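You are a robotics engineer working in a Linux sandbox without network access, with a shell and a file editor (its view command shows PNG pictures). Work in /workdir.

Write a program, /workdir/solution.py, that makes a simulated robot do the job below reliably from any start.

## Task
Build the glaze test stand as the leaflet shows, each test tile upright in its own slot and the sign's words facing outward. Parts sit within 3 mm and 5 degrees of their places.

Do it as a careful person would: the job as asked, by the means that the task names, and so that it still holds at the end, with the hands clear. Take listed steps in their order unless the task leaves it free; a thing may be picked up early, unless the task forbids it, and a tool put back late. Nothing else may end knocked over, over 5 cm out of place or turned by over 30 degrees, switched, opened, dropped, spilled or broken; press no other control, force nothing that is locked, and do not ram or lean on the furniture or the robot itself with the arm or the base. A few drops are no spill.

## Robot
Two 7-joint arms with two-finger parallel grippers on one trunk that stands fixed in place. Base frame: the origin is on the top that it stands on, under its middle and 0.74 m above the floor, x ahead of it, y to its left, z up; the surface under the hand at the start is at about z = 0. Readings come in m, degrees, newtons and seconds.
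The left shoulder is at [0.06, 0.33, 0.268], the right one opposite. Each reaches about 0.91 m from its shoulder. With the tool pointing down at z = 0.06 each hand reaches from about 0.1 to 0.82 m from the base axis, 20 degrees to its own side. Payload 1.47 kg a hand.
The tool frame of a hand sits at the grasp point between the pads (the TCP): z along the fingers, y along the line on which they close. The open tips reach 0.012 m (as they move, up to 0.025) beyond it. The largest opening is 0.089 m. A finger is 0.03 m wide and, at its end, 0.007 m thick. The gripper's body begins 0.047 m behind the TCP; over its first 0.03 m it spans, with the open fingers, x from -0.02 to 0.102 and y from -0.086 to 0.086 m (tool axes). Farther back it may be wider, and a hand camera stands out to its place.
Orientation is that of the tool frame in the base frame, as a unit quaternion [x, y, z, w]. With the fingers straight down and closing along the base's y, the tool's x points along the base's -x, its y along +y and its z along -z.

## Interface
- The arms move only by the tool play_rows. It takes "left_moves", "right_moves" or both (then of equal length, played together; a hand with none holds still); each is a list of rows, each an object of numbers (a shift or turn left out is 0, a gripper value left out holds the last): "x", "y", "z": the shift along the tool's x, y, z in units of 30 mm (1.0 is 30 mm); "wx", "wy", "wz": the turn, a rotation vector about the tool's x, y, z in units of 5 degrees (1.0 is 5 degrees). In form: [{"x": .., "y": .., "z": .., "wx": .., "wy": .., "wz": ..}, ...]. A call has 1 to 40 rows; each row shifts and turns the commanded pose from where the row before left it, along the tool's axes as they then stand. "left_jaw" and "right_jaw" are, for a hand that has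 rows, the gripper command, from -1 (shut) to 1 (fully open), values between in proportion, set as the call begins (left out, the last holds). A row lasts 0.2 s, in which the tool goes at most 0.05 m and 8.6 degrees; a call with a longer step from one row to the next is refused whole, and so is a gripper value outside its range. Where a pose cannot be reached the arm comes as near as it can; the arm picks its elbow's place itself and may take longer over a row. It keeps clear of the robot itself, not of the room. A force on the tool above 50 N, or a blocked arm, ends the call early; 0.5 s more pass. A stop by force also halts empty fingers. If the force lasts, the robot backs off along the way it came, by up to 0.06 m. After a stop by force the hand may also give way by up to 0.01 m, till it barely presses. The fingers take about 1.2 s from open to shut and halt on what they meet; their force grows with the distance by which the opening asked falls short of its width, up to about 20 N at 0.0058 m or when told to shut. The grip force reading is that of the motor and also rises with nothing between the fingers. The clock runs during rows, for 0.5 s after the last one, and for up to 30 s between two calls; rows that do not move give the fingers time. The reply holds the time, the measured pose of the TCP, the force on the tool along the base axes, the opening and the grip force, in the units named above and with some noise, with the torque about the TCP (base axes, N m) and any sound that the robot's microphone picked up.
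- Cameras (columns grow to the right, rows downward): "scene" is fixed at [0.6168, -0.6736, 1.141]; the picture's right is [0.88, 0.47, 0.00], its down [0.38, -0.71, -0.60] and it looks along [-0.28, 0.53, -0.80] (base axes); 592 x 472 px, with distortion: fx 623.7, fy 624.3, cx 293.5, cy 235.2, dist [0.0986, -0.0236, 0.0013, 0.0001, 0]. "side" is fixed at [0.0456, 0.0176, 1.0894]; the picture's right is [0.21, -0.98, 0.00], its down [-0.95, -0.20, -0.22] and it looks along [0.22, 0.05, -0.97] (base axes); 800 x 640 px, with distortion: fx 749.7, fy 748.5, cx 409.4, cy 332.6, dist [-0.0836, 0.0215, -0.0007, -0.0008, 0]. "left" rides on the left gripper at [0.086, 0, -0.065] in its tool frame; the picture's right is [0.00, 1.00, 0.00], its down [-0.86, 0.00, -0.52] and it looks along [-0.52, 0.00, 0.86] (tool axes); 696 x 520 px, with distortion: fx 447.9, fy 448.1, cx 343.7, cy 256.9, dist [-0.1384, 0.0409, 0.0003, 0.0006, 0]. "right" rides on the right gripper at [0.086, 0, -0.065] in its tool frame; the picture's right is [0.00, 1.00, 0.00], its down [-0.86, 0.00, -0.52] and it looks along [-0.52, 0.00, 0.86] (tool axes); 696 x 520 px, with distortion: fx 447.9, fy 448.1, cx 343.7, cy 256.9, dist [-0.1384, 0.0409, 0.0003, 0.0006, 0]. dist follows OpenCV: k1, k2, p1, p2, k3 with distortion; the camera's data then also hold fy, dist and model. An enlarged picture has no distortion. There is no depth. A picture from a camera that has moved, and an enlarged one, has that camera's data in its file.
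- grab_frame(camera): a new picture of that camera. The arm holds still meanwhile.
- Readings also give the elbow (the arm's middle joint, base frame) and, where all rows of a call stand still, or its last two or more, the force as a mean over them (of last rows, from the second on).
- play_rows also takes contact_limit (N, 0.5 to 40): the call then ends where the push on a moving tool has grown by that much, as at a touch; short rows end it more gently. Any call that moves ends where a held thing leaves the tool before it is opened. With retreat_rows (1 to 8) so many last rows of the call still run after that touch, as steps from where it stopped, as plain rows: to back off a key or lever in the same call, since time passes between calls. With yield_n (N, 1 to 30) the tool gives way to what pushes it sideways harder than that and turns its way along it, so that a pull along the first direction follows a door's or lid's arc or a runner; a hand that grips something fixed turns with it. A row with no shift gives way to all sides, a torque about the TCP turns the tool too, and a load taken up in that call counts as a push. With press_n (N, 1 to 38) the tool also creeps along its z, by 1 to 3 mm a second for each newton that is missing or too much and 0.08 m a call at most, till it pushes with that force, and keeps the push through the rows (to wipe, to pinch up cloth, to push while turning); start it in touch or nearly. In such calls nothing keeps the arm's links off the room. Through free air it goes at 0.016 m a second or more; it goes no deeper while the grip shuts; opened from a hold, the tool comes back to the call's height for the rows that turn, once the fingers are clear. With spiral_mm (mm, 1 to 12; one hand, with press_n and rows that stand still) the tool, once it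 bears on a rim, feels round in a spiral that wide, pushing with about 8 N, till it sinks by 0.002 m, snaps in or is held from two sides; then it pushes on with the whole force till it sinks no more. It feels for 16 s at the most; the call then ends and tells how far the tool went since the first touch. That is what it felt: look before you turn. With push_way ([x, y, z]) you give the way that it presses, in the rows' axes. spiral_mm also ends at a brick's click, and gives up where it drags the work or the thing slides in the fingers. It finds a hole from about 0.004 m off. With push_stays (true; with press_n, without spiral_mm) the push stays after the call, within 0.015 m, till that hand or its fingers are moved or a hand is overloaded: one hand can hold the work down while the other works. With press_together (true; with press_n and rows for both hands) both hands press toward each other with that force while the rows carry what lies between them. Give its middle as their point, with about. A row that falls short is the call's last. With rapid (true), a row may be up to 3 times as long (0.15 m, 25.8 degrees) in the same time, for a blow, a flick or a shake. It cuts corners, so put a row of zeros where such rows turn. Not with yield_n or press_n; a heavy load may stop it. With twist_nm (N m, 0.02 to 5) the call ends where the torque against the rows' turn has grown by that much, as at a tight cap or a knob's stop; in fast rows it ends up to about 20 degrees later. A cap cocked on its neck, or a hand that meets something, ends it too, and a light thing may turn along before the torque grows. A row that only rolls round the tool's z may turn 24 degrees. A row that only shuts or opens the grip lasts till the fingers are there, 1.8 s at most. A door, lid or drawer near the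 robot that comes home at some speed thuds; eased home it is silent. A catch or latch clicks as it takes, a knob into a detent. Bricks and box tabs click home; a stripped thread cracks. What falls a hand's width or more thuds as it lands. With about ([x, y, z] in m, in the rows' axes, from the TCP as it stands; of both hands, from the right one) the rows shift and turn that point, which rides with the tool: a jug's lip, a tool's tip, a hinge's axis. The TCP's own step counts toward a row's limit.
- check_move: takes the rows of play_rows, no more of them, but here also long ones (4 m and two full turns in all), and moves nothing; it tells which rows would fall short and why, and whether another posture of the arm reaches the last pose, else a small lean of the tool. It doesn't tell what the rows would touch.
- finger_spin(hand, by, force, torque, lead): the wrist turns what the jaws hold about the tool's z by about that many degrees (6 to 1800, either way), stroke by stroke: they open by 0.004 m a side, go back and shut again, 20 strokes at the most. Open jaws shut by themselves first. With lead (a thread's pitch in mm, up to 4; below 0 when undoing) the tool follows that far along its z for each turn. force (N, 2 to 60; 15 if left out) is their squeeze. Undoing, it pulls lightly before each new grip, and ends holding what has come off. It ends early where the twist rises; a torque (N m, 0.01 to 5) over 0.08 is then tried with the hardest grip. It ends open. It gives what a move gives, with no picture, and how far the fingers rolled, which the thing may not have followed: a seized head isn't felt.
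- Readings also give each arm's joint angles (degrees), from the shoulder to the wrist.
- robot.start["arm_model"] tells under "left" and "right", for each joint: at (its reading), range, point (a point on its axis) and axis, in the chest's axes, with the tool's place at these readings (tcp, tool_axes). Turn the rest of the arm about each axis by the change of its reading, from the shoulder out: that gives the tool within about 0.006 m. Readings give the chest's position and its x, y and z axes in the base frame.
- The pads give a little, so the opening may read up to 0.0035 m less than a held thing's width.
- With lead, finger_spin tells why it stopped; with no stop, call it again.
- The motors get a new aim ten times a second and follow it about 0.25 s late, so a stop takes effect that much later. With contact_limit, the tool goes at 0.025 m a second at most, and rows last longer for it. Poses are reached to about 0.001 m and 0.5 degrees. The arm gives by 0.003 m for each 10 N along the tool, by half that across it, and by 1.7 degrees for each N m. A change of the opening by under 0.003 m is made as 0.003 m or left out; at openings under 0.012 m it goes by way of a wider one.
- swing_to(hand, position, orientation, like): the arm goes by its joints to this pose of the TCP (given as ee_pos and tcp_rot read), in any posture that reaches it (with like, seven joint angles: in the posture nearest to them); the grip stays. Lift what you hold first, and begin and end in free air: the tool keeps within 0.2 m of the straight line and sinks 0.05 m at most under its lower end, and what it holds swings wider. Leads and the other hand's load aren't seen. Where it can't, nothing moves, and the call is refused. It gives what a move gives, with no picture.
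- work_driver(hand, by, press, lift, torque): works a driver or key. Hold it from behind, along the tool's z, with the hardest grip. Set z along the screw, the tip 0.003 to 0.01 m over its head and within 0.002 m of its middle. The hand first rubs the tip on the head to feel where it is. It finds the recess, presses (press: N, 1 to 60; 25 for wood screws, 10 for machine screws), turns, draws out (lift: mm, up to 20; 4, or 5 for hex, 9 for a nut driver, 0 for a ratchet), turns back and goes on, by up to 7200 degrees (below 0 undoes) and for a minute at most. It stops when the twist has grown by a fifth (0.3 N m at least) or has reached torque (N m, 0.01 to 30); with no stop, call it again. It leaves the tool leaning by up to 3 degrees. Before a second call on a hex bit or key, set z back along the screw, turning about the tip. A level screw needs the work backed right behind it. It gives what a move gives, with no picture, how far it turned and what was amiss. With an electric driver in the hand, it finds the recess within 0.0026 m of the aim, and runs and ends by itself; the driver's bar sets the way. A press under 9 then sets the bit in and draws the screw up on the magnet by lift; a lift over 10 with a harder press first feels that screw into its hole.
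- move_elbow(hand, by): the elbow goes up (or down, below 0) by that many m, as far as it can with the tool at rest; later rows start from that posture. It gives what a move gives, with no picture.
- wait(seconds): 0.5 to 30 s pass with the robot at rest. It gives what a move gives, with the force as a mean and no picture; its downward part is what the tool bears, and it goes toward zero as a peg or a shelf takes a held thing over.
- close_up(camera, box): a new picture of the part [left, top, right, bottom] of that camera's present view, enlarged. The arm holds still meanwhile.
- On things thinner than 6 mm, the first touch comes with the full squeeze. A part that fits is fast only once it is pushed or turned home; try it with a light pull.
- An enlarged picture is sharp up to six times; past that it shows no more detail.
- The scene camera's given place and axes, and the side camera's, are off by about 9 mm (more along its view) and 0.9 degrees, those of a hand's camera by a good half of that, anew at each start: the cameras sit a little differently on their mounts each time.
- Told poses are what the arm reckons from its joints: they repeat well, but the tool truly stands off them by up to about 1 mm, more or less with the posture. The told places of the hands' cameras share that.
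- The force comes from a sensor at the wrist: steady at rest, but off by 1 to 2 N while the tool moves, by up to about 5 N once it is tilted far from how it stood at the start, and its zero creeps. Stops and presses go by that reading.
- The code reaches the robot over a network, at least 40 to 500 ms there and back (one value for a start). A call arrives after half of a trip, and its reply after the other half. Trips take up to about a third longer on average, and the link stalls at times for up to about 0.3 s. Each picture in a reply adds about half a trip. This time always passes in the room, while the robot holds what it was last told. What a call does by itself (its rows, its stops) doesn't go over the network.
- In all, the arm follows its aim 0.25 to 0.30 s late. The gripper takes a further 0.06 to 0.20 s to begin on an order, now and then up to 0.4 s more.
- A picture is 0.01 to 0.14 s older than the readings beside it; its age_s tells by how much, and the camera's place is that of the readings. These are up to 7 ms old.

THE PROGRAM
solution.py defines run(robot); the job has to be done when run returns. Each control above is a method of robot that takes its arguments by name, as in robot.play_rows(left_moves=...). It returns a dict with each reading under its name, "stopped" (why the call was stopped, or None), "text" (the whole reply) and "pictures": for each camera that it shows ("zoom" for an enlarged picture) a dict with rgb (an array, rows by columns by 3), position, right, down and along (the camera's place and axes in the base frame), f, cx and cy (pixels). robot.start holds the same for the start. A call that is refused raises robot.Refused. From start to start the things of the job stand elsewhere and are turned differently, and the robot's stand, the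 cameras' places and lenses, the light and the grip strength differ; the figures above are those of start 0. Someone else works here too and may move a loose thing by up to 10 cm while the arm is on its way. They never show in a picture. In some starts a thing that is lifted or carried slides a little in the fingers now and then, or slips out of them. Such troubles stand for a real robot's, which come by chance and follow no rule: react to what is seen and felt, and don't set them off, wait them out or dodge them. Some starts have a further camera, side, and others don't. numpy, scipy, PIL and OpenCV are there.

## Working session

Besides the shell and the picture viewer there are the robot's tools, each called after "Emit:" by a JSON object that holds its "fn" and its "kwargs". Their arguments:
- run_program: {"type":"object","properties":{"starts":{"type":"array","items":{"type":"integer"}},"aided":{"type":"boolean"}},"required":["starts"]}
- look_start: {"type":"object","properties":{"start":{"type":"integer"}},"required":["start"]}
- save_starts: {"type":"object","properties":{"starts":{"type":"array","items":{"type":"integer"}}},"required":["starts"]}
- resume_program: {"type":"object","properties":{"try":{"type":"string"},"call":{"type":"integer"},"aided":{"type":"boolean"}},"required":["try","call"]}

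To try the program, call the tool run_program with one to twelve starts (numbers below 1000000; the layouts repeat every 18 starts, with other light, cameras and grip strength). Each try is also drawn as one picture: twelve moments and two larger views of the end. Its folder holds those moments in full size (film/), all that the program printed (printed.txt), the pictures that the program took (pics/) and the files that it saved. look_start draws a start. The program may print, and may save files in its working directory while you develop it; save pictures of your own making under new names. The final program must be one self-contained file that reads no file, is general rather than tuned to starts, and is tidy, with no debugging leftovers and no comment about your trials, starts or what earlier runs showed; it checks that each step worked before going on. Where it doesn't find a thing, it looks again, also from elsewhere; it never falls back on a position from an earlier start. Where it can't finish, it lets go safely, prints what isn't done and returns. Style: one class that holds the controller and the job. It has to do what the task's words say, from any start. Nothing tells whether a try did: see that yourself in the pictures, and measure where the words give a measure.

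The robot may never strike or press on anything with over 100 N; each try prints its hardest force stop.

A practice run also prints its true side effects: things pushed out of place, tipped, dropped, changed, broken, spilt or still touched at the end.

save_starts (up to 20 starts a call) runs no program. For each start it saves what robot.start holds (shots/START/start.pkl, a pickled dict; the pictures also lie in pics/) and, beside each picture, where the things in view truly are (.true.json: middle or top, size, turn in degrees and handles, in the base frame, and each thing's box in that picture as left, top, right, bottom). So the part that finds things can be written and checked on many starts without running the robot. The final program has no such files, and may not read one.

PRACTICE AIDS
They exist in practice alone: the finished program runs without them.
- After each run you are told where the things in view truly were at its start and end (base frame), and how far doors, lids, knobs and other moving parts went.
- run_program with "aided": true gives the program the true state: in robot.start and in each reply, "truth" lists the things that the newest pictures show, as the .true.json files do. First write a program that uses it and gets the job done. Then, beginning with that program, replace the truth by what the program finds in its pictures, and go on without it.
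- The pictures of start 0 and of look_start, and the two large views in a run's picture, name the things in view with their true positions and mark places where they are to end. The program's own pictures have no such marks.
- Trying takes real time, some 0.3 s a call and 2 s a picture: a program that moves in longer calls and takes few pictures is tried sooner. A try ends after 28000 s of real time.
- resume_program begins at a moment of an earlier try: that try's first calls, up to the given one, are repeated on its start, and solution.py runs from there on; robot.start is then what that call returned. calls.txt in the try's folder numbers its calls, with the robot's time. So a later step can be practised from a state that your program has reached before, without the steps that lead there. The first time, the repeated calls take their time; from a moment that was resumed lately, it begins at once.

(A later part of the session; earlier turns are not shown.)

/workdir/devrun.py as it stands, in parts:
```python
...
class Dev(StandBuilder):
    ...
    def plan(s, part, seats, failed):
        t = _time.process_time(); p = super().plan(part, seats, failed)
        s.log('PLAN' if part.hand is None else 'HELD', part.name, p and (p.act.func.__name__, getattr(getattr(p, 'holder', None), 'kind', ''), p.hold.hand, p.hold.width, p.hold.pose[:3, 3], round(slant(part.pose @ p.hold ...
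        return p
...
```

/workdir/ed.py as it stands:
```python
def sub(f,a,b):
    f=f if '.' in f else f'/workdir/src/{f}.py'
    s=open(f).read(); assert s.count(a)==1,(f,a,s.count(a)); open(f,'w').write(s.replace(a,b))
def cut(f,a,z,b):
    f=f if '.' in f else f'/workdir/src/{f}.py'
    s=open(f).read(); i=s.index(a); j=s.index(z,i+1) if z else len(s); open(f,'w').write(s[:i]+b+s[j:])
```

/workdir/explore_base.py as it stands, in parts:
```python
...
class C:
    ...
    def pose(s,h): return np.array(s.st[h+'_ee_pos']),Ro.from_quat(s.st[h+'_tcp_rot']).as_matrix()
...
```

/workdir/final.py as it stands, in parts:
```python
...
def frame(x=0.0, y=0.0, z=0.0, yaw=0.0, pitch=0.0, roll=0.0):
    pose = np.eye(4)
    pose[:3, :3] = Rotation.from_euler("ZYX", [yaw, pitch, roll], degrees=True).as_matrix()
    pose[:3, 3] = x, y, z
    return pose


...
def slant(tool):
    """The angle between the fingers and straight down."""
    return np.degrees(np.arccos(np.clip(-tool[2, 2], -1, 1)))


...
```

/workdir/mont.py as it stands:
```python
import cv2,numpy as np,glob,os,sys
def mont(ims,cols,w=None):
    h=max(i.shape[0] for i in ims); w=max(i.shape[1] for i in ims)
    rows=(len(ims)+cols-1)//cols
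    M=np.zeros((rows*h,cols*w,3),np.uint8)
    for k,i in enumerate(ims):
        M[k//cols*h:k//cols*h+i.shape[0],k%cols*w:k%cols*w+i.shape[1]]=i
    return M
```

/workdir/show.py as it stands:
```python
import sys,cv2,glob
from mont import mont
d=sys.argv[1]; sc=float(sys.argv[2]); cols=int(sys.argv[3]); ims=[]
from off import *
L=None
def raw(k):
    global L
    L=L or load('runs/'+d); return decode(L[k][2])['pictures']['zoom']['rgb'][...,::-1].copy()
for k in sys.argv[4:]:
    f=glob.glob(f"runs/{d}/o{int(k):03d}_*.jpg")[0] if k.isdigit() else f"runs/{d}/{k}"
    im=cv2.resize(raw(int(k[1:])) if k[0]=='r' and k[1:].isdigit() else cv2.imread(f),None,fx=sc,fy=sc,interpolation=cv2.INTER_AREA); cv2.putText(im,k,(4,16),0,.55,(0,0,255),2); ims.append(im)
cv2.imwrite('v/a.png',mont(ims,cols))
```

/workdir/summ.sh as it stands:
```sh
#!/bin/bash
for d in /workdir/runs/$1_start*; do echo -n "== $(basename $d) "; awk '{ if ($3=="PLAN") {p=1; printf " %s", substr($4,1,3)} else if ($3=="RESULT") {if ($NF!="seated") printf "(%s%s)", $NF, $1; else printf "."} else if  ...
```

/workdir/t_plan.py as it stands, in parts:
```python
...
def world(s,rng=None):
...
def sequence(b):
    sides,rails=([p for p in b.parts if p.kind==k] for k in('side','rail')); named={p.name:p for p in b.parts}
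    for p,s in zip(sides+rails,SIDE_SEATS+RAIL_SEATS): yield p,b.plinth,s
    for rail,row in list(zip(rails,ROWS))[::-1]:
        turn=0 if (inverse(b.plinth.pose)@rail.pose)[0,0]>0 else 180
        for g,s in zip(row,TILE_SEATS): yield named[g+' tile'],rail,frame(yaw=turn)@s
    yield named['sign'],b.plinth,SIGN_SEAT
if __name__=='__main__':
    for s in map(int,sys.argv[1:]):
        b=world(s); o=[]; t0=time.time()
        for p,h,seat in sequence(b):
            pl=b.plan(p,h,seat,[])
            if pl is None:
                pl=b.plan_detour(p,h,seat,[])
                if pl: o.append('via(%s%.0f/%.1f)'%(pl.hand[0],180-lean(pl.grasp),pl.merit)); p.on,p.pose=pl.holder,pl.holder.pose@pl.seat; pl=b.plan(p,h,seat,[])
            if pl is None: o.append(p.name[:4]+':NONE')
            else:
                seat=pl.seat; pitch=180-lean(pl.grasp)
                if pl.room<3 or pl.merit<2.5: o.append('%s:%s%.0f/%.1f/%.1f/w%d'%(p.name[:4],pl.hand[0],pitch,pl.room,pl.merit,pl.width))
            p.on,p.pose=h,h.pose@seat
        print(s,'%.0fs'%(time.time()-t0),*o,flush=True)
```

```bash
cd /workdir; python3 - <<'E'
from ed import *
cut('t_plan.py',"if __name__","XXXX" and None,'''if __name__=='__main__':
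    for s in map(int,sys.argv[1:]):
        b=world(s); o=[]; t0=time.time()
        for p,h,seat in sequence(b):
            seats=[(h,seat@frame(yaw=t)) for t in ((0,180) if p.kind in('rail','tile') else (0,))]
            for k in range(3):
                pl=b.plan(p,seats,[])
                if pl is None: o.append(p.name[:4]+':NONE'); break
                name=pl.act.func.__name__; H=pl.hold
                d='%s:%s%.0f/%.1f/%.1f/w%d/y%.0f'%(p.name[:4],H.hand[0],slant(H.pose),H.room,pl.merit,H.width,H.pose[1,3])
                if name!='place': o.append(name+'!'+d); break
                p.on,p.pose=pl.holder,pl.holder.pose@pl.seat
                if pl.holder is h:
                    if pl.merit<2.3 or (p.kind=='rail' and abs(H.pose[1,3])>21): o.append(d)
                    break
                o.append('via-'+d)
            if p.on is not h: p.on,p.pose=h,h.pose@seat
        print(s,'%.0fs'%(time.time()-t0),*o,flush=True)
''')
E
(python3 t_plan.py 0 1 2 3 4 5 6 7 8 > v/p1.txt 2>&1 & python3 t_plan.py 9 10 11 12 13 14 15 16 17 > v/p2.txt 2>&1; wait); cat v/p1.txt v/p2.txt
```

```text
0 1s oran:l32/3.0/1.9/w34/y0
1 0s
2 2s gree:r22/3.0/2.1/w34/y0 via-sign:l22/3.0/2.2/w6/y-38
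3 1s oran:l12/3.0/2.3/w34/y0 yell:r32/3.0/1.2/w8/y-13
4 0s
5 1s
6 2s via-sign:l32/3.0/2.0/w6/y42
7 2s rail:l22/2.4/1.9/w28/y-9
8 1s gree:r22/3.0/2.1/w34/y0
9 1s
10 1s
11 1s
12 1s gree:r22/3.0/2.1/w34/y0
13 1s
14 0s
15 1s
16 1s yell:r32/3.0/1.2/w8/y13
17 1s red :r12/3.0/2.1/w34/y0 yell:r22/3.0/1.9/w34/y0
```

Emit:
{"fn": "run_program", "kwargs": {"starts": [2,3,11,13,14,4,8,6]}}

```text
start 2: the program ran to its end; ended at 2015 s after 916 calls; force stops 0; side effects: none; picture: runs/018_start2/film.png
truly, at the start (base frame, m): stepped side middle [0.33, 0.328, 0.057], turned -88.0 degrees; stepped side middle [0.332, 0.272, 0.057], turned -88.0 degrees; title sign middle [0.245, 0.296, 0.024], turned -88.0 degrees; slotted rail middle [0.328, 0.4, 0.009], turned -2.0 degrees; red test tile middle [0.219, -0.168, 0.034], turned -83.0 degrees; orange test tile middle [0.264, -0.104, 0.034], turned -83.0 degrees; yellow test tile middle [0.167, -0.174, 0.034], turned -83.0 degrees; slotted rail middle [0.326, 0.454, 0.009], turned -2.0 degrees; green test tile middle [0.174, -0.231, 0.034], turned -83.0 degrees; white test tile middle [0.277, -0.219, 0.034], turned -83.0 degrees; blue test tile middle [0.212, -0.11, 0.034], turned -83.0 degrees; slotted rail middle [0.32, 0.526, 0.009], turned 173.0 degrees; purple test tile middle [0.271, -0.162, 0.034], turned -83.0 degrees; pink test tile middle [0.226, -0.225, 0.034], turned -83.0 degrees; black test tile middle [0.161, -0.116, 0.034], turned -83.0 degrees; leaflet middle [0.618, 0.097, 0.133], turned -98.0 degrees
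truly, at the end (base frame, m): stepped side middle [0.332, 0.17, 0.058], turned -90.0 degrees; stepped side middle [0.332, -0.03, 0.058], turned -90.0 degrees; title sign middle [0.245, 0.296, 0.024], turned -88.0 degrees; slotted rail middle [0.373, 0.07, 0.102], turned -90.0 degrees; red test tile middle [0.291, 0.129, 0.067], turned 90.0 degrees; orange test tile middle [0.18, 0.079, 0.044], turned 90.0 degrees; yellow test tile middle [0.291, 0.014, 0.067], turned 90.0 degrees; slotted rail middle [0.291, 0.071, 0.042], turned 90.0 degrees; green test tile middle [0.209, 0.08, 0.004], turned 90.0 degrees; white test tile middle [0.149, 0.08, 0.004], turned -111.0 degrees; blue test tile middle [0.201, 0.079, 0.012], turned 86.0 degrees; slotted rail middle [0.333, 0.071, 0.072], turned -90.0 degrees; purple test tile middle [0.372, 0.128, 0.127], turned -90.0 degrees; pink test tile middle [0.373, 0.07, 0.127], turned 91.0 degrees; black test tile middle [0.373, 0.013, 0.127], turned -90.0 degrees
Not done: not in place: green tile, white tile, blue tile, orange tile, sign

start 3: the program ran to its end; ended at 1707 s after 654 calls; force stops 0; side effects: none; picture: runs/018_start3/film.png
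truly, at the start (base frame, m): stepped side middle [0.338, 0.162, 0.057], turned -72.0 degrees; stepped side middle [0.355, 0.108, 0.057], turned -72.0 degrees; title sign middle [0.264, 0.109, 0.024], turned -72.0 degrees; slotted rail middle [0.39, 0.416, 0.009], turned -157.0 degrees; red test tile middle [0.24, -0.406, 0.034], turned -63.0 degrees; orange test tile middle [0.261, -0.331, 0.034], turned -63.0 degrees; yellow test tile middle [0.194, -0.43, 0.034], turned -63.0 degrees; slotted rail middle [0.203, 0.259, 0.009], turned 0.0 degrees; green test tile middle [0.22, -0.481, 0.034], turned -63.0 degrees; white test tile middle [0.313, -0.435, 0.034], turned -63.0 degrees; blue test tile middle [0.214, -0.354, 0.034], turned -63.0 degrees; slotted rail middle [0.318, 0.314, 0.009], turned -3.0 degrees; purple test tile middle [0.287, -0.383, 0.034], turned -63.0 degrees; pink test tile middle [0.266, -0.458, 0.034], turned -63.0 degrees; black test tile middle [0.168, -0.378, 0.034], turned -63.0 degrees; leaflet middle [0.554, -0.252, 0.133], turned -90.0 degrees
truly, at the end (base frame, m): stepped side middle [0.332, -0.03, 0.058], turned -90.0 degrees; stepped side middle [0.332, -0.23, 0.058], turned -90.0 degrees; title sign middle [0.252, -0.13, 0.025], turned -90.0 degrees; slotted rail middle [0.371, -0.129, 0.102], turned 90.0 degrees; red test tile middle [0.292, -0.071, 0.067], turned -90.0 degrees; orange test tile middle [0.292, -0.129, 0.067], turned 90.0 degrees; yellow test tile middle [0.292, -0.187, 0.067], turned -90.0 degrees; slotted rail middle [0.331, -0.129, 0.072], turned 90.0 degrees; green test tile middle [0.331, -0.071, 0.097], turned 90.0 degrees; white test tile middle [0.357, -0.127, 0.022], turned 88.0 degrees; blue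 test tile middle [0.181, -0.12, 0.028], turned -90.0 degrees; slotted rail middle [0.292, -0.13, 0.042], turned -90.0 degrees; purple test tile middle [0.371, -0.071, 0.127], turned -90.0 degrees; pink test tile middle [0.372, -0.129, 0.127], turned -90.0 degrees; black test tile middle [0.372, -0.187, 0.127], turned -90.0 degrees; slate plinth middle [0.32, -0.13, 0.009], turned -90.0 degrees
Not done: not in place: blue tile

start 11: the program ran to its end; ended at 893 s after 409 calls; force stops 0; side effects: none; picture: runs/018_start11/film.png
truly, at the start (base frame, m): stepped side middle [0.319, 0.256, 0.057], turned -88.0 degrees; stepped side middle [0.321, 0.2, 0.057], turned -88.0 degrees; title sign middle [0.234, 0.226, 0.024], turned -88.0 degrees; slotted rail middle [0.307, 0.342, 0.009], turned -9.0 degrees; red test tile middle [0.372, -0.257, 0.034], turned -93.0 degrees; orange test tile middle [0.426, -0.202, 0.034], turned -93.0 degrees; yellow test tile middle [0.32, -0.254, 0.034], turned -93.0 degrees; slotted rail middle [0.485, 0.502, 0.009], turned 41.0 degrees; green test tile middle [0.317, -0.312, 0.034], turned -93.0 degrees; white test tile middle [0.421, -0.317, 0.034], turned -93.0 degrees; blue test tile middle [0.375, -0.199, 0.034], turned -93.0 degrees; slotted rail middle [0.205, 0.488, 0.009], turned 29.0 degrees; purple test tile middle [0.423, -0.26, 0.034], turned -93.0 degrees; pink test tile middle [0.369, -0.315, 0.034], turned -93.0 degrees; black test tile middle [0.323, -0.196, 0.034], turned -93.0 degrees; parts block middle [0.305, 0.228, 0.008], turned -88.0 degrees
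truly, at the end (base frame, m): stepped side middle [0.332, 0.12, 0.058], turned -90.0 degrees; stepped side middle [0.333, -0.08, 0.058], turned -90.0 degrees; title sign middle [0.252, 0.02, 0.025], turned -90.0 degrees; slotted rail middle [0.293, 0.02, 0.042], turned -90.0 degrees; red test tile middle [0.293, 0.078, 0.067], turned 90.0 degrees; orange test tile middle [0.294, 0.02, 0.067], turned 90.0 degrees; yellow test tile middle [0.294, -0.037, 0.067], turned 90.0 degrees; slotted rail middle [0.373, 0.02, 0.102], turned -90.0 degrees; green test tile middle [0.333, 0.078, 0.097], turned 91.0 degrees; white test tile middle [0.333, 0.02, 0.097], turned 90.0 degrees; blue test tile middle [0.333, -0.038, 0.097], turned -90.0 degrees; slotted rail middle [0.333, 0.02, 0.072], turned -90.0 degrees; purple test tile middle [0.373, 0.079, 0.127], turned 90.0 degrees; pink test tile middle [0.373, 0.02, 0.127], turned 90.0 degrees; black test tile middle [0.373, -0.037, 0.127], turned -90.0 degrees
LOST at call 344
finished

start 13: the program ran to its end; ended at 893 s after 407 calls; force stops 0; side effects: none; picture: runs/018_start13/film.png
truly, at the start (base frame, m): stepped side middle [0.403, 0.257, 0.057], turned -90.0 degrees; stepped side middle [0.403, 0.201, 0.057], turned -90.0 degrees; title sign middle [0.317, 0.229, 0.024], turned -90.0 degrees; slotted rail middle [0.342, 0.353, 0.009], turned -1.0 degrees; red test tile middle [0.32, -0.234, 0.034], turned -115.0 degrees; orange test tile middle [0.392, -0.204, 0.034], turned -115.0 degrees; yellow test tile middle [0.273, -0.212, 0.034], turned -115.0 degrees; slotted rail middle [0.33, 0.4, 0.009], turned 0.0 degrees; green test tile middle [0.248, -0.264, 0.034], turned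 -115.0 degrees; white test tile middle [0.342, -0.309, 0.034], turned -115.0 degrees; blue test tile middle [0.345, -0.182, 0.034], turned -115.0 degrees; slotted rail middle [0.368, 0.531, 0.009], turned 123.0 degrees; purple test tile middle [0.367, -0.256, 0.034], turned -115.0 degrees; pink test tile middle [0.295, -0.287, 0.034], turned -115.0 degrees; black test tile middle [0.298, -0.159, 0.034], turned -115.0 degrees; parts block middle [0.388, 0.229, 0.008], turned -90.0 degrees
truly, at the end (base frame, m): stepped side middle [0.332, 0.12, 0.058], turned -90.0 degrees; stepped side middle [0.333, -0.08, 0.058], turned -90.0 degrees; title sign middle [0.252, 0.02, 0.025], turned -90.0 degrees; slotted rail middle [0.293, 0.021, 0.042], turned -90.0 degrees; red test tile middle [0.294, 0.079, 0.067], turned -90.0 degrees; orange test tile middle [0.294, 0.021, 0.067], turned -90.0 degrees; yellow test tile middle [0.294, -0.037, 0.067], turned -90.0 degrees; slotted rail middle [0.333, 0.02, 0.072], turned -90.0 degrees; green test tile middle [0.334, 0.078, 0.097], turned -89.0 degrees; white test tile middle [0.333, 0.021, 0.097], turned -90.0 degrees; blue test tile middle [0.334, -0.037, 0.097], turned -90.0 degrees; slotted rail middle [0.372, 0.02, 0.102], turned -90.0 degrees; purple test tile middle [0.372, 0.078, 0.127], turned 90.0 degrees; pink test tile middle [0.372, 0.021, 0.127], turned 90.0 degrees; black test tile middle [0.372, -0.037, 0.127], turned 91.0 degrees
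LOST at call 321
finished

start 14: the program ran to its end; ended at 657 s after 322 calls; force stops 0; side effects: none; picture: runs/018_start14/film.png
truly, at the start (base frame, m): stepped side middle [0.348, 0.26, 0.057], turned -89.0 degrees; stepped side middle [0.349, 0.204, 0.057], turned -89.0 degrees; title sign middle [0.262, 0.231, 0.024], turned -89.0 degrees; slotted rail middle [0.348, 0.333, 0.009], turned -6.0 degrees; red test tile middle [0.423, -0.219, 0.034], turned -89.0 degrees; orange test tile middle [0.474, -0.16, 0.034], turned -89.0 degrees; yellow test tile middle [0.371, -0.219, 0.034], turned -89.0 degrees; slotted rail middle [0.328, 0.407, 0.009], turned 0.0 degrees; green test tile middle [0.371, -0.277, 0.034], turned -89.0 degrees; white test tile middle [0.475, -0.276, 0.034], turned -89.0 degrees; blue test tile middle [0.422, -0.161, 0.034], turned -89.0 degrees; slotted rail middle [0.298, 0.488, 0.009], turned -11.0 degrees; purple test tile middle [0.475, -0.218, 0.034], turned -89.0 degrees; pink test tile middle [0.423, -0.277, 0.034], turned -89.0 degrees; black test tile middle [0.37, -0.161, 0.034], turned -89.0 degrees; tile setter middle [0.423, -0.219, 0.008], turned -89.0 degrees
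truly, at the end (base frame, m): stepped side middle [0.332, 0.12, 0.058], turned -90.0 degrees; stepped side middle [0.332, -0.079, 0.058], turned -90.0 degrees; title sign middle [0.252, 0.02, 0.025], turned -90.0 degrees; slotted rail middle [0.293, 0.02, 0.042], turned -90.0 degrees; red test tile middle [0.293, 0.078, 0.067], turned 91.0 degrees; orange test tile middle [0.293, 0.02, 0.067], turned 90.0 degrees; yellow test tile middle [0.293, -0.038, 0.067], turned 90.0 degrees; slotted rail middle [0.332, 0.02, 0.072], turned -90.0 degrees; green test tile middle [0.333, 0.078, 0.097], turned 91.0 degrees; white test tile middle [0.333, 0.019, 0.097], turned 90.0 degrees; blue test tile middle [0.333, -0.038, 0.097], turned 90.0 degrees; slotted rail middle [0.373, 0.021, 0.102], turned 90.0 degrees; purple test tile middle [0.373, 0.079, 0.127], turned -90.0 degrees; pink test tile middle [0.373, 0.021, 0.127], turned -90.0 degrees; black test tile middle [0.373, -0.036, 0.127], turned -90.0 degrees
finished

start 4: the program ran to its end; ended at 1839 s after 718 calls; force stops 0; side effects: none; picture: runs/018_start4/film.png
truly, at the start (base frame, m): stepped side middle [0.385, 0.269, 0.057], turned -111.0 degrees; stepped side middle [0.366, 0.217, 0.057], turned -111.0 degrees; title sign middle [0.295, 0.273, 0.024], turned -111.0 degrees; slotted rail middle [0.181, 0.12, 0.009], turned -85.0 degrees; red test tile middle [0.305, -0.26, 0.034], turned -105.0 degrees; orange test tile middle [0.37, -0.218, 0.034], turned -105.0 degrees; yellow test tile middle [0.254, -0.247, 0.034], turned -105.0 degrees; slotted rail middle [0.403, 0.388, 0.009], turned 13.0 degrees; green test tile middle [0.239, -0.303, 0.034], turned -105.0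 degrees; white test tile middle [0.34, -0.33, 0.034], turned -105.0 degrees; blue test tile middle [0.32, -0.204, 0.034], turned -105.0 degrees; slotted rail middle [0.396, 0.533, 0.009], turned 43.0 degrees; purple test tile middle [0.355, -0.274, 0.034], turned -105.0 degrees; pink test tile middle [0.29, -0.316, 0.034], turned -105.0 degrees; black test tile middle [0.269, -0.191, 0.034], turned -105.0 degrees; slate plinth middle [0.32, 0.02, 0.009], turned -90.0 degrees
truly, at the end (base frame, m): stepped side middle [0.331, 0.12, 0.058], turned -90.0 degrees; stepped side middle [0.332, -0.08, 0.058], turned -90.0 degrees; title sign middle [0.252, 0.021, 0.025], turned -90.0 degrees; slotted rail middle [0.291, 0.02, 0.042], turned 90.0 degrees; red test tile middle [0.18, 0.04, 0.028], turned 90.0 degrees; orange test tile middle [0.321, 0.025, 0.04], turned 90.0 degrees; yellow test tile middle [0.291, -0.038, 0.067], turned 90.0 degrees; slotted rail middle [0.371, 0.019, 0.102], turned -90.0 degrees; green test tile middle [0.332, 0.078, 0.097], turned 90.0 degrees; white test tile middle [0.332, 0.021, 0.097], turned 90.0 degrees; blue test tile middle [0.332, -0.037, 0.097], turned -90.0 degrees; slotted rail middle [0.332, 0.02, 0.072], turned -90.0 degrees; purple test tile middle [0.371, 0.078, 0.127], turned -90.0 degrees; pink test tile middle [0.371, 0.02, 0.127], turned 90.0 degrees; black test tile middle [0.372, -0.038, 0.127], turned -90.0 degrees
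Not done: not in place: red tile, orange tile

start 8: the program ran to its end; ended at 1754 s after 632 calls; force stops 0; side effects: none; picture: runs/018_start8/film.png
truly, at the start (base frame, m): stepped side middle [0.392, 0.266, 0.057], turned -101.0 degrees; stepped side middle [0.381, 0.211, 0.057], turned -101.0 degrees; title sign middle [0.302, 0.256, 0.024], turned -101.0 degrees; slotted rail middle [0.397, 0.384, 0.009], turned -2.0 degrees; red test tile middle [0.267, -0.261, 0.034], turned -95.0 degrees; orange test tile middle [0.323, -0.208, 0.034], turned -95.0 degrees; yellow test tile middle [0.215, -0.257, 0.034], turned -95.0 degrees; slotted rail middle [0.252, 0.539, 0.009], turned 10.0 degrees; green test tile middle [0.21, -0.315, 0.034], turned -95.0 degrees; white test tile middle [0.314, -0.324, 0.034], turned -95.0 degrees; blue test tile middle [0.272, -0.204, 0.034], turned -95.0 degrees; slotted rail middle [0.292, 0.466, 0.009], turned 4.0 degrees; purple test tile middle [0.319, -0.266, 0.034], turned -95.0 degrees; pink test tile middle [0.262, -0.319, 0.034], turned -95.0 degrees; black test tile middle [0.22, -0.199, 0.034], turned -95.0 degrees; cobalt glaze jar middle [0.71, -0.42, 0.043], turned -72.0 degrees
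truly, at the end (base frame, m): stepped side middle [0.332, 0.12, 0.058], turned -90.0 degrees; stepped side middle [0.332, -0.08, 0.058], turned -90.0 degrees; title sign middle [0.252, 0.02, 0.025], turned -90.0 degrees; slotted rail middle [0.293, 0.02, 0.042], turned -90.0 degrees; red test tile middle [0.293, 0.078, 0.067], turned 90.0 degrees; orange test tile middle [0.293, 0.02, 0.067], turned -90.0 degrees; yellow test tile middle [0.293, -0.037, 0.067], turned 90.0 degrees; slotted rail middle [0.333, 0.02, 0.072], turned 90.0 degrees; green test tile middle [0.332, 0.077, 0.097], turned 90.0 degrees; white test tile middle [0.18, 0.001, 0.028], turned -90.0 degrees; blue test tile middle [0.181, 0.001, 0.083], turned 90.0 degrees; slotted rail middle [0.373, 0.02, 0.102], turned 90.0 degrees; purple test tile middle [0.373, 0.078, 0.127], turned -90.0 degrees; pink test tile middle [0.373, 0.02, 0.127], turned -90.0 degrees; black test tile middle [0.373, -0.037, 0.127], turned 90.0 degrees
Not done: not in place: white tile, blue tile

start 6: the program ran to its end; ended at 2233 s after 898 calls; force stops 0; side effects: none; picture: runs/018_start6/film.png
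truly, at the start (base frame, m): stepped side middle [0.299, 0.361, 0.057], turned -94.0 degrees; stepped side middle [0.296, 0.305, 0.057], turned -94.0 degrees; title sign middle [0.212, 0.339, 0.024], turned -94.0 degrees; slotted rail middle [0.245, 0.46, 0.009], turned 3.0 degrees; red test tile middle [0.305, -0.127, 0.034], turned -97.0 degrees; orange test tile middle [0.363, -0.076, 0.034], turned -97.0 degrees; yellow test tile middle [0.253, -0.121, 0.034], turned -97.0 degrees; slotted rail middle [0.225, 0.523, 0.009], turned -4.0 degrees; green test tile middle [0.246, -0.178, 0.034], turned -97.0 degrees; white test tile middle [0.35, -0.191, 0.034], turned -97.0 degrees; blue test tile middle [0.312, -0.069, 0.034], turned -97.0 degrees; slotted rail middle [0.429, 0.653, 0.009], turned -41.0 degrees; purple test tile middle [0.356, -0.133, 0.034], turned -97.0 degrees; pink test tile middle [0.298, -0.185, 0.034], turned -97.0 degrees; black test tile middle [0.26, -0.063, 0.034], turned -97.0 degrees; leaflet middle [0.606, 0.074, 0.133], turned -93.0 degrees
truly, at the end (base frame, m): stepped side middle [0.332, 0.22, 0.058], turned -90.0 degrees; stepped side middle [0.332, 0.02, 0.058], turned -90.0 degrees; title sign middle [0.252, 0.12, 0.025], turned -90.0 degrees; slotted rail middle [0.292, 0.119, 0.042], turned -90.0 degrees; red test tile middle [0.292, 0.177, 0.067], turned -90.0 degrees; orange test tile middle [0.292, 0.119, 0.067], turned -90.0 degrees; yellow test tile middle [0.292, 0.061, 0.067], turned -90.0 degrees; slotted rail middle [0.372, 0.119, 0.102], turned 90.0 degrees; green test tile middle [0.179, 0.12, 0.028], turned -90.0 degrees; white test tile middle [0.145, 0.117, 0.004], turned -83.0 degrees; blue test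 tile middle [0.353, 0.062, 0.022], turned 90.0 degrees; slotted rail middle [0.331, 0.119, 0.072], turned 90.0 degrees; purple test tile middle [0.372, 0.177, 0.127], turned 89.0 degrees; pink test tile middle [0.372, 0.119, 0.127], turned 90.0 degrees; black test tile middle [0.371, 0.061, 0.127], turned 90.0 degrees
Not done: not in place: green tile, white tile, blue tile
```

```bash
cd /workdir; ./summ.sh 018 | cut -c1-420; sed -n '/PLAN white/,/DONE/p' runs/018_start3/log.txt | cut -c1-150 | head -60
```

```text
== 018_start11  sid. sid. rai. rai. rai. pur. pin. bla. gre. whi. blu. red. ora. yel. sig(jam[315)<short[321><short[323>(jam[323)<short[329>(jam[331)<short[333>(held[333)(jam[340)<LOST[344>(loose[344)<SEAR> sig(jam[375). sig. | finished
== 018_start13  sid. sid. rai. rai. rai. pur. pin. bla. gre. whi. blu. red. ora. yel. sig<LOST[321><short[321>(loose[321)<SEAR> sig<LAID[349><SEAR> sig(jam[378)(jam[390). | finished
== 018_start14  sid. sid. rai. rai. rai. pur. pin. bla. gre. whi. blu. red. ora. yel. sig. | finished
== 018_start2  sid. sid. rai. rai. rai. pur. pin. bla. gre(held[200)(held[205)<LAID[211><SEAR> gre(held[235)(held[240)<LAID[246><SEAR> gre(held[271)(held[276)<LAID[282><SEAR> gre(held[305)(held[310)<LAID[316><SEAR> gre gre gre gre<GAVEUP[357> whi(held[370)(held[375)<LAID[380><SEAR-NO[432><GAVEUP[432> blu(held[445)(held[450)<LAID[456><SEAR> blu<SEAR> blu<SEAR> blu<SEAR> blu<GAVEUP[554> red(jam[571)(jam[579)(jam[587)(j
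== 018_start3  sid. sid. rai. rai<short[102>(held[102)(held[104)<HAND>. rai. pur. pin. bla<short[195> bla<short[198> bla(jam[214). gre. whi(held[256)(held[261)<LAID[267><SEAR> whi(held[306)(held[311)<LAID[317><SEAR> whi. blu(held[376)(held[381)<LAID[387><SEAR> blu(held[426)(held[431)<LAID[437><SEAR> blu(held[479)(held[484)<LAID[490><SEAR> blu(held[514)(held[519)<LAID[525><SEAR> blu(held[564)(held[569)<LAID[575><GAVEU
== 018_start4  sid. sid. rai. rai. rai. pur. pin. bla. gre. whi. blu. red(held[269)(held[274)<LAID[280><SEAR> red red red<SEAR> red(held[338)(held[343)<LAID[349><SEAR> red(held[390)(held[395)<LAID[401><SEAR> red(held[427)(held[432)<LAID[438><SEAR><GAVEUP[452> ora(held[465)(held[470)<LAID[476><SEAR> ora<SEAR> ora(held[542)(held[547)<LAID[553><SEAR> ora(held[591)(held[597)(held[601)(jam[611)(jam[623)(jam[635)(jam[645)(
== 018_start6  sid. sid. rai. rai. rai. pur. pin. bla. gre(held[198)(held[203)<LAID[209><SEAR> gre(held[247)(held[252)<LAID[258><SEAR> gre(held[293)(held[298)<LAID[304><SEAR> gre(held[327)(held[332)<LAID[338><SEAR> gre(held[373)(held[378)<LAID[384><GAVEUP[384> whi(jam[405)(held[410)(held[415)<LAID[420><SEAR-NO[482><GAVEUP[482> blu(held[496)(held[501)<LAID[507><SEAR> blu<HAND>(loose[561)<SEAR> blu<HAND>(held[599)(held
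== 018_start8  sid. sid. rai. rai. rai<find rail><find rail> rai. pur. pin. bla. gre. whi(held[228)(held[233)<LAID[239><SEAR> whi(held[285)(held[290)(held[295)<LAID[301><SEAR> whi(held[344)(held[349)<LAID[355><SEAR> whi(held[401)(held[406)<LAID[412><SEAR> whi(held[456)(held[461)<LAID[467><GAVEUP[467> blu(held[481)(held[486)<LAID[491><SEAR-NO[553><GAVEUP[553> red. ora. yel. sig. | Not done: not in place: white tile, b
[244 577s] PLAN white tile ('place', 'rail', 'right', 34, array([ 0.  ,  0.  , 57.36]), 0, 3.0, 3.0) 0.0s
[246 583s]    fit setter 6 0.84 162 [ 0.29  0.02  0.    0.    0.   -0.02]
[246 583s]    fit tile 1 0.84 21 [ 0.21  0.04  0.    0.    0.   -0.05]
[248 587s]    fit setter 6 0.71 34 [ 0.02 -0.08  0.    0.    0.    0.02]
[248 587s]    fit tile 1 0.65 17 [-0.01 -0.05  0.    0.    0.    0.08]
[250 592s]   jaw 0 34.1 [-0.1, 0.7, 1.1] [-62.1 -25.6  46.8 166.5  32.5  35.9 108.2]
[251 594s] HELD white tile ('place', 'rail', 'right', 34, array([-1.04,  0.  , 57.1 ]), 0, 3.0, 3.0) 0.0s
[254 602s]    best tile 1 0.69 18 [-1.59  0.41 -0.55  0.24  2.07 -0.11]
[254 602s]    best tile 9 0.87 29 [ 0.64  0.05 -0.7   0.18 -2.55 -0.13]
[254 602s]    fit plinth 10 0.58 78 [-0.09 -0.08 -0.    0.    0.   -0.01]
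[254 602s]    fit rail 1 0.82 15 [-0.06 -0.    0.    0.    0.   -0.21]
[254 602s]   measure True [ -0.53 -11.26  50.66   0.58  -0.34  -0.08]
[256 606s]    best tile 1 0.00 -inf [ 0.  0. -0.  0. -0. -0.]
[256 606s]    best tile 9 0.00 -inf [ 19.85   0.13   6.71   0.13 -31.29   0.23]
[256 606s]   measure False [-0.69 -0.26 15.41 -0.01  0.02 -0.04]
[256 606s] RESULT white tile held
[256 606s] HELD white tile ('place', 'rail', 'right', 34, array([ 0.41, -0.03, 58.37]), 1, 3.0, 3.0) 0.0s
[259 610s]    best tile 1 0.90 31 [ 0.02 -0.01 -0.04  0.05 -0.   -0.02]
[259 610s]    best tile 9 0.90 31 [-0.02  0.01  0.04  0.03 -0.03  0.01]
[259 610s]    fit plinth 10 0.65 102 [-0.12 -0.08  0.    0.    0.    0.13]
[259 610s]    fit rail 1 0.87 22 [ 0.07  0.02  0.    0.    0.   -0.01]
[259 610s]   measure True [  0.29 -11.51  52.31   0.09  -0.01  -0.16]
[261 614s]    best tile 1 0.00 -inf [-0.  0.  0. -0.  0.  0.]
[261 614s]    best tile 9 0.00 -inf [ 22.58   0.12   4.97   0.16 -34.62   0.17]
[261 614s]   measure False [-1.16 -0.54 15.29  0.05 -0.06  0.33]
[261 614s] RESULT white tile held
[265 626s]   STOP right stopped in row [ 0.23 -1.14 -4.71 -0.04  0.04 -0.23] [-0.5, 0.4, 1.5] 4 
[266 627s]   jaw 41 41.1 [-0.2, 0.6, 1.0] [ 24.9 -33.6  46.8 172.2  39.7  38.6  33.6]
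[267 630s] LAID white tile [ 180.68 -118.89    0.73]
[273 643s]    best tile 20 0.84 47 [153.23  47.31 -18.55   6.68   9.28 154.66]
[279 670s]    best tile 2 0.65 38 [  0.15  -0.06  55.6  179.96  -0.03  -0.76]
[287 696s]    best tile 20 0.74 30 [-109.25   20.2  -100.78  -62.14   -5.43  -10.1 ]
[294 732s]    best tile 2 0.79 55 [-0.07 -0.06 -0.68  0.57 -0.49  0.65]
[294 732s]    fit tile 1 0.79 57 [-0.03 -0.03 -0.    0.   -0.    0.06]
[294 732s] SEARCH white tile True [ 180.39 -119.01   27.5 ] up [ 0. -0.  1.] read True 27s
[294 732s] PLAN white tile ('place', 'rail', 'right', 34, array([ 0.  ,  0.  , 57.36]), 0, 3.0, 3.0) 0.0s
[296 736s]    fit tile 1 0.66 23 [ 0.33  0.02 -0.   -0.    0.   -0.1 ]
[296 736s]    fit tile 1 0.66 23 [ 0.   -0.   -0.   -0.    0.   -0.02]
[298 740s]    fit tile 1 0.65 23 [-0.46  0.46  0.   -0.    0.   -0.14]
[298 740s]    fit tile 1 0.65 23 [ 0.    0.    0.   -0.    0.   -0.01]
[300 746s]   jaw 0 34.1 [0.1, 0.1, 1.3] [ 22.9 -32.5  48.4 171.4  39.7  38.9  33.1]
[301 748s] HELD white tile ('place', 'rail', 'right', 34, array([-0.19,  0.  , 56.8 ]), 0, 3.0, 3.0) 0.0s
[304 752s]    best tile 1 0.85 26 [-0.27 -0.13  0.36 -0.02 -0.35  0.  ]
[304 752s]    best tile 9 0.85 26 [-0.1  -0.    0.2   0.01 -0.17  0.01]
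[304 752s]    fit plinth 10 0.60 80 [ 0.2  -0.    0.    0.    0.   -0.05]
[304 752s]    fit rail 1 0.80 15 [-0.12 -0.04  0.    0.    0.   -0.14]
[304 752s]   measure True [  0.37 -11.52  52.18  -0.    -0.43   0.19]
[306 756s]    best tile 1 0.00 -inf [ 0.  0.  0. -0.  0.  0.]
[306 756s]    best tile 9 0.00 -inf [ 26.41  -0.01   9.19  -0.01 -40.    -0.  ]
[306 756s]   measure False [-1.1  -0.87 14.86 -0.08 -0.01  0.2 ]
[306 756s] RESULT white tile held
[306 756s] HELD white tile ('place', 'rail', 'right', 34, array([ 0.69,  0.13, 56.24]), 0, 3.0, 3.0) 0.0s
[309 760s]    best tile 1 0.88 28 [ 0.02  0.03 -0.07  0.    0.09 -0.  ]
[309 760s]    best tile 9 0.88 28 [-0.   -0.    0.02 -0.   -0.02  0.  ]
[309 760s]    fit plinth 10 0.63 95 [-0.26  0.07  0.    0.    0.    0.05]
[309 760s]    fit rail 1 0.85 21 [-0.02 -0.01  0.    0.    0.   -0.02]
[309 760s]   measure True [  0.26 -11.55  51.72  -0.12   0.05  -0.38]
[311 765s]    best tile 1 0.00 -inf [ 0. -0.  0.  0. -0. -0.]
[311 765s]    best tile 9 0.00 -inf [ 20.13   0.01   5.4   -0.01 -30.41   0.12]
[311 765s]   measure False [-0.96  0.73 15.29  0.38  0.07  0.17]
```

```bash
cd /workdir; python3 show.py 018_start3 0.55 4 254 256 259 261; grep -n "^\[3[2-6]" runs/018_start3/log.txt | sed -n '/PLAN white/,/DONE/p' | cut -c1-140 | tail -22
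```

```text
334:[348 894s]    fit tile 1 0.73 29 [-0.28  0.06  0.    0.    0.   -0.04]
335:[348 894s]    fit tile 1 0.73 29 [-0.  0. -0.  0.  0. -0.]
336:[350 900s]   jaw 0 34.1 [-0.2, -0.1, 0.8] [ 30.5 -29.8  39.  172.5  32.2  35.9  38.5]
337:[351 902s] HELD white tile ('place', 'rail', 'right', 34, array([ 0.07,  0.  , 57.  ]), 0, 3.0, 3.0) 0.0s
338:[354 906s]    best tile 1 0.87 27 [-0.55  0.06 -2.32  0.06 -0.46 -0.02]
339:[354 906s]    best tile 9 0.88 29 [ 0.13  0.01 -0.21  0.03  0.1   0.  ]
340:[354 906s]    fit plinth 10 0.63 87 [ 0.23 -0.12  0.    0.    0.    0.02]
341:[354 906s]    fit rail 1 0.86 21 [0.01 0.01 0.   0.   0.   0.01]
342:[354 906s]   measure True [  0.31 -11.88  50.08   0.11  -0.37  -0.07]
343:[356 910s]    best tile 1 0.00 -inf [ 0. -0.  0.  0.  0.  0.]
344:[356 910s]    best tile 9 0.67 7 [ 18.53   0.04   6.38   0.01 -23.77   0.04]
345:[356 910s]    fit rail 1 0.94 25 [ 0.05  0.07  0.    0.    0.   -0.02]
346:[356 910s]   measure True [ 18.03   0.26  21.63   0.02 -23.72   0.05]
347:[358 913s]    best tile 1 0.66 13 [ 0.08  0.03 -0.08  0.03 -0.09 -0.06]
348:[358 913s]    fit rail 1 0.81 30 [-0.07 -0.31  0.    0.    0.    0.08]
349:[358 913s]   measure True [-0.25 -0.08 14.98 -0.05 -0.25 -0.24]
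350:[360 919s]    best tile 9 0.91 20 [-18.43  -0.04   2.64  -0.01  21.36   0.07]
351:[361 921s]   jaw 41 40.8 [-0.1, 0.2, 0.4] [ 11.4 -32.7  38.7 168.9   5.   20.5  44. ]
352:[364 926s]    fit plinth 10 0.49 48 [-0.69 -0.15  0.    0.    0.   -0.16]
353:[364 926s]    fit tile 1 0.53 9 [-0.6  -1.12 -1.44 -0.18  1.11 -0.05]
354:[364 926s] RESULT white tile seated
355:[364 926s] DONE white tile
```

View /workdir/v/a.png

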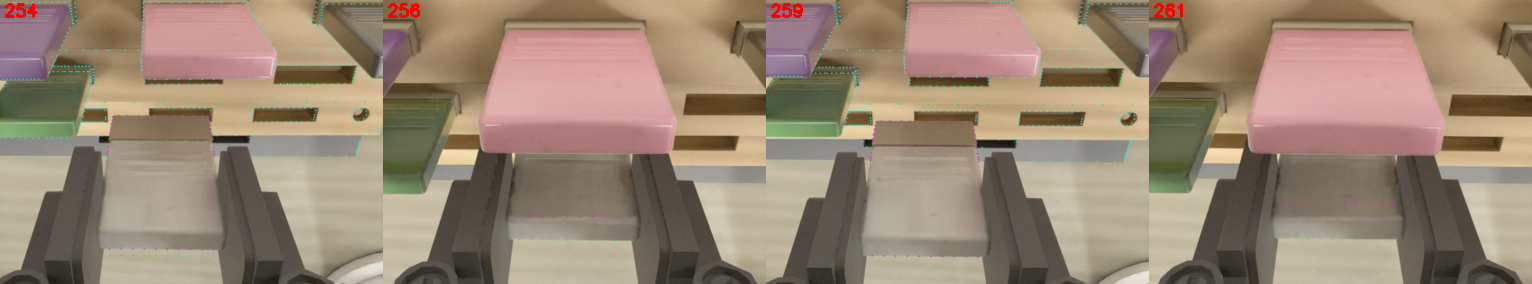

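```bash
cd /workdir; sed -n '/PLAN sign/,/LOST/p' runs/018_start11/log.txt | cut -c1-150 | grep -v "best sign 1 " | head -50; grep -E "^\[(9[5-9]|10[0-4]|19[2-8]) " runs/018_start3/log.txt | cut -c1-170
```

```text
[298 638s] PLAN sign ('place', 'plinth', 'right', 6, array([  0.  , -29.  ,  45.64]), 0, 3.0, 2.5) 0.2s
[300 642s]    fit block 2 0.78 72 [-1.32  0.8   0.    0.    0.    0.02]
[300 642s]    fit sign 1 0.77 16 [-0.27 -0.39  0.    0.    0.    0.41]
[302 645s]    fit block 2 0.84 69 [-0.08  0.3   0.    0.    0.    0.07]
[302 645s]    fit sign 1 0.83 22 [ 0.06  0.4   0.    0.    0.   -0.04]
[304 650s]   jaw 0 6.0 [0.3, -0.2, 0.2] [ 44.6  33.8  30.4 106.5 -22.8  46.1  -5.2]
[305 652s] HELD sign ('place', 'plinth', 'right', 6, array([  0.  , -27.61,  46.3 ]), 0, 3.0, 3.0) 0.0s
[308 655s]    best sign 9 0.87 24 [-0.01  0.05  0.1   0.05 -0.02 -0.03]
[308 655s]    fit plinth 15 0.49 54 [ 0.11 -0.17  0.    0.    0.   -0.28]
[308 655s]    fit plinth 1 0.89 13 [-3.01  0.03  0.    0.    0.   -0.  ]
[308 655s]   measure True [-9.96  0.51 52.58  0.43  0.01  0.12]
[310 659s]    fit plinth 1 0.79 6 [0.11 0.24 0.   0.   0.   0.  ]
[310 659s]   measure True [ 0.26  0.79 13.5   0.05 -0.28  0.13]
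[312 662s]    fit plinth 1 0.87 8 [ 0.1  -0.11  0.    0.    0.    0.03]
[312 662s]   measure True [-0.56 -0.15 14.7   0.06  0.2   0.12]
[314 667s]    best sign 9 0.70 25 [-0.01  6.26 10.39 17.65 -0.05 -0.02]
[315 670s] RESULT sign jam
[315 670s] HELD sign ('place', 'block', 'right', 6, array([  0.27, -21.9 ,  44.34]), 1, 3.0, 2.65) 0.9s
[318 677s]    best sign 9 0.87 23 [  0.14 -13.64 -11.76 -27.87   0.     0.04]
[318 677s]    fit block 1 0.92 42 [ 0.06 -0.53  0.    0.    0.   -0.01]
[318 677s]    fit block 1 0.92 42 [ 0. -0.  0.  0.  0. -0.]
[318 677s]   measure True [-11.87 -13.28  37.52 -26.71  -0.11  -0.24]
[320 681s]    fit block 1 0.93 42 [-0.33  0.05  0.    0.    0.    0.03]
[320 681s]   measure True [ 0.32  0.1  11.98  0.43 -0.18  0.26]
[321 686s]   STOP right  [ 0.83  1.29 -4.49 -0.04 -0.4   0.14] [-1.2, -2.1, 6.2] 8 [  29.1   49.8   41.1   85.1  -27.3   61.2 -107.3]
[322 686s]    best sign 9 0.78 25 [ 0.08  3.88  2.6  12.82 -0.1   0.05]
[323 688s]   STOP right  [-0.52 -0.16  3.43  0.09  0.22  0.15] [-0.3, 0.0, 0.0] None [  28.6   48.1   42.1   84.6  -26.1   63.5 -107.9]
[323 688s] RESULT sign jam
[323 688s] HELD sign ('place', 'block', 'right', 6, array([ -0.22, -27.25,  50.33]), 8, 3.0, 3.0) 1.1s
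[326 695s]    best sign 9 0.90 25 [-0.01 -3.22 -0.96 -3.4   0.06  0.06]
[326 695s]    fit block 1 0.89 60 [0.31 0.39 0.   0.   0.   0.03]
[326 695s]    fit block 1 0.89 60 [0. 0. 0. 0. 0. 0.]
[326 695s]   measure True [-12.81  -4.72  48.37  -3.58  -0.12   0.33]
[328 699s]    fit block 1 0.86 45 [ 0.06 -0.02  0.    0.    0.    0.06]
[328 699s]   measure True [-0.25  0.23 11.81  0.14  0.2  -0.09]
[329 703s]   STOP right  [ 0.6  -0.09 -3.76  0.19  0.35  0.22] [0.1, -1.2, 3.7] 8 [ 47.6  33.1  27.2 105.2 -19.3  47.4  -7.2]
[330 703s]    best sign 9 0.77 18 [ 0.01  1.29  2.18  2.78 -0.01 -0.1 ]
[331 706s] RESULT sign jam
[331 706s] HELD sign ('place', 'block', 'right', 6, array([  0.21, -26.22,  48.53]), 1, 3.0, 3.0) 1.4s
[333 710s]   STOP right  [ 1.28  0.2   3.22  0.06 -0.71  0.24] [-0.1, -0.1, -0.1] None [ 49.2  30.6  28.6 100.4 -17.8  58.2  -6.7]
[333 710s] RESULT sign held
[333 710s] HELD sign ('place', 'block', 'right', 6, array([  0.21, -26.22,  48.53]), 1, 3.0, 3.0) 1.3s
[335 713s]    best sign 9 0.85 28 [ 0.02 -0.12 -0.29 -0.04  0.02  0.05]
[335 713s]    fit block 1 0.86 54 [-0.08 -0.01  0.    0.    0.   -0.06]
[335 713s]    fit block 1 0.86 54 [-0.  0.  0.  0.  0.  0.]
[335 713s]   measure True [-12.17  -0.63  48.62   0.19   0.06   0.39]
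[337 717s]    fit block 1 0.86 45 [0.09 0.05 0.   0.   0.   0.02]
[337 717s]   measure True [-0.47 -0.4  12.13  0.12  0.03 -0.12]
[339 722s]    best sign 9 0.69 24 [-0.45  6.39  8.57 18.55  0.09 -0.09]
[340 724s] RESULT sign jam
[95 228s]    fit rail 1 0.95 71 [0.24 2.26 0.   0.   0.   0.01]
[95 228s]    fit rail 1 0.95 71 [ 0.  0.  0.  0.  0. -0.]
[97 232s]    fit rail 1 0.89 61 [ 0.06 -0.17  0.    0.    0.    0.  ]
[97 232s]    fit rail 1 0.89 61 [-0. -0.  0.  0.  0. -0.]
[99 237s]   jaw 0 28.1 [0.0, 0.0, 0.1] [-25.6 -23.6  50.6 169.6  32.2  52.6  -6.7]
[100 239s] HELD rail ('place', 'plinth', 'left', 28, array([ -0.  , -10.31,  31.5 ]), 22, 3.0, 3.0) 0.0s
[102 246s]   STOP left  [ -90.7    -0.94 -199.29   -1.97    0.07   -1.13] [0.4, -0.2, -0.4] None [ 58.2  45.6  24.1  26.2 -25.5 130.6 -23.1]
[102 246s] RESULT rail held
[102 246s] HELD rail ('place', 'plinth', 'left', 28, array([ -0.  , -10.31,  31.5 ]), 22, 3.0, 3.0) 0.0s
[104 248s]    best rail 1 0.11 -25 [-0.09 -0.37  0.39 -0.97 -0.01 -0.13]
[104 248s]    best rail 9 0.48 4 [  0.13 -18.66  -5.41 -47.91  -0.03   0.08]
[104 248s]    fit plinth 4 0.84 87 [-0.04 -0.88  0.    0.    0.    0.3 ]
[104 248s]    fit plinth 4 0.84 87 [-0. -0.  0.  0.  0.  0.]
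[104 248s]   measure True [-11.62 -17.82  49.66 -48.1   -0.21   0.08]
[104 248s] RESULT rail held
[104 248s] HELD rail ('hand_over', '', 'left', 28, array([ -0.12, -21.8 ,  30.94]), 21, 3.0, 2.48) 1.4s
[192 466s]    fit plinth 7 0.65 64 [ 0.36  0.23  0.    0.    0.   -0.21]
[192 466s]    fit tile 1 0.75 22 [ 0.32 -0.09  0.52 -0.21 -0.62  0.29]
[192 466s] RESULT pink tile seated
[192 466s] DONE pink tile
[192 466s] PLAN black tile ('place', 'rail', 'right', 34, array([12.91,  0.  , 61.61]), 32, 3.0, 2.36) 0.4s
[194 474s]    fit setter 8 0.89 131 [ 0.05 -0.05  0.    0.    0.    0.06]
[194 474s]    fit tile 1 0.91 27 [-0.06 -0.01  0.    0.    0.   -0.17]
[195 477s]   STOP right  [-2.48 -1.08 -4.98 -0.04 -0.1   0.2 ] [0.0, 0.9, 1.3] None [ -6.  -34.2  10.4 170.7  -7.8  72.5 -20.9]
[195 477s] PLAN black tile ('place', 'rail', 'right', 34, array([12.91,  0.  , 61.61]), 32, 3.0, 0.96) 0.5s
[197 479s]    fit setter 8 0.89 128 [ 0.19 -0.05  0.    0.    0.    0.02]
[197 479s]    fit tile 1 0.91 27 [ 0.08 -0.03  0.    0.    0.   -0.23]
[198 483s]   STOP right  [-2.46 -0.51 -4.64 -0.08 -0.07 -0.11] [-0.3, 1.0, 1.6] None [ -6.7 -34.   10.9 170.7  -7.6  72.3 -21.4]
[198 483s] PLAN black tile ('place', 'rail', 'right', 8, array([  0.  , -13.11,  61.93]), 32, 3.0, 0.41) 0.9s
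```

```bash
cd /workdir; python3 show.py 018_start11 0.72 3 308 312 314 328 330 337
```

```text
(no output)
```

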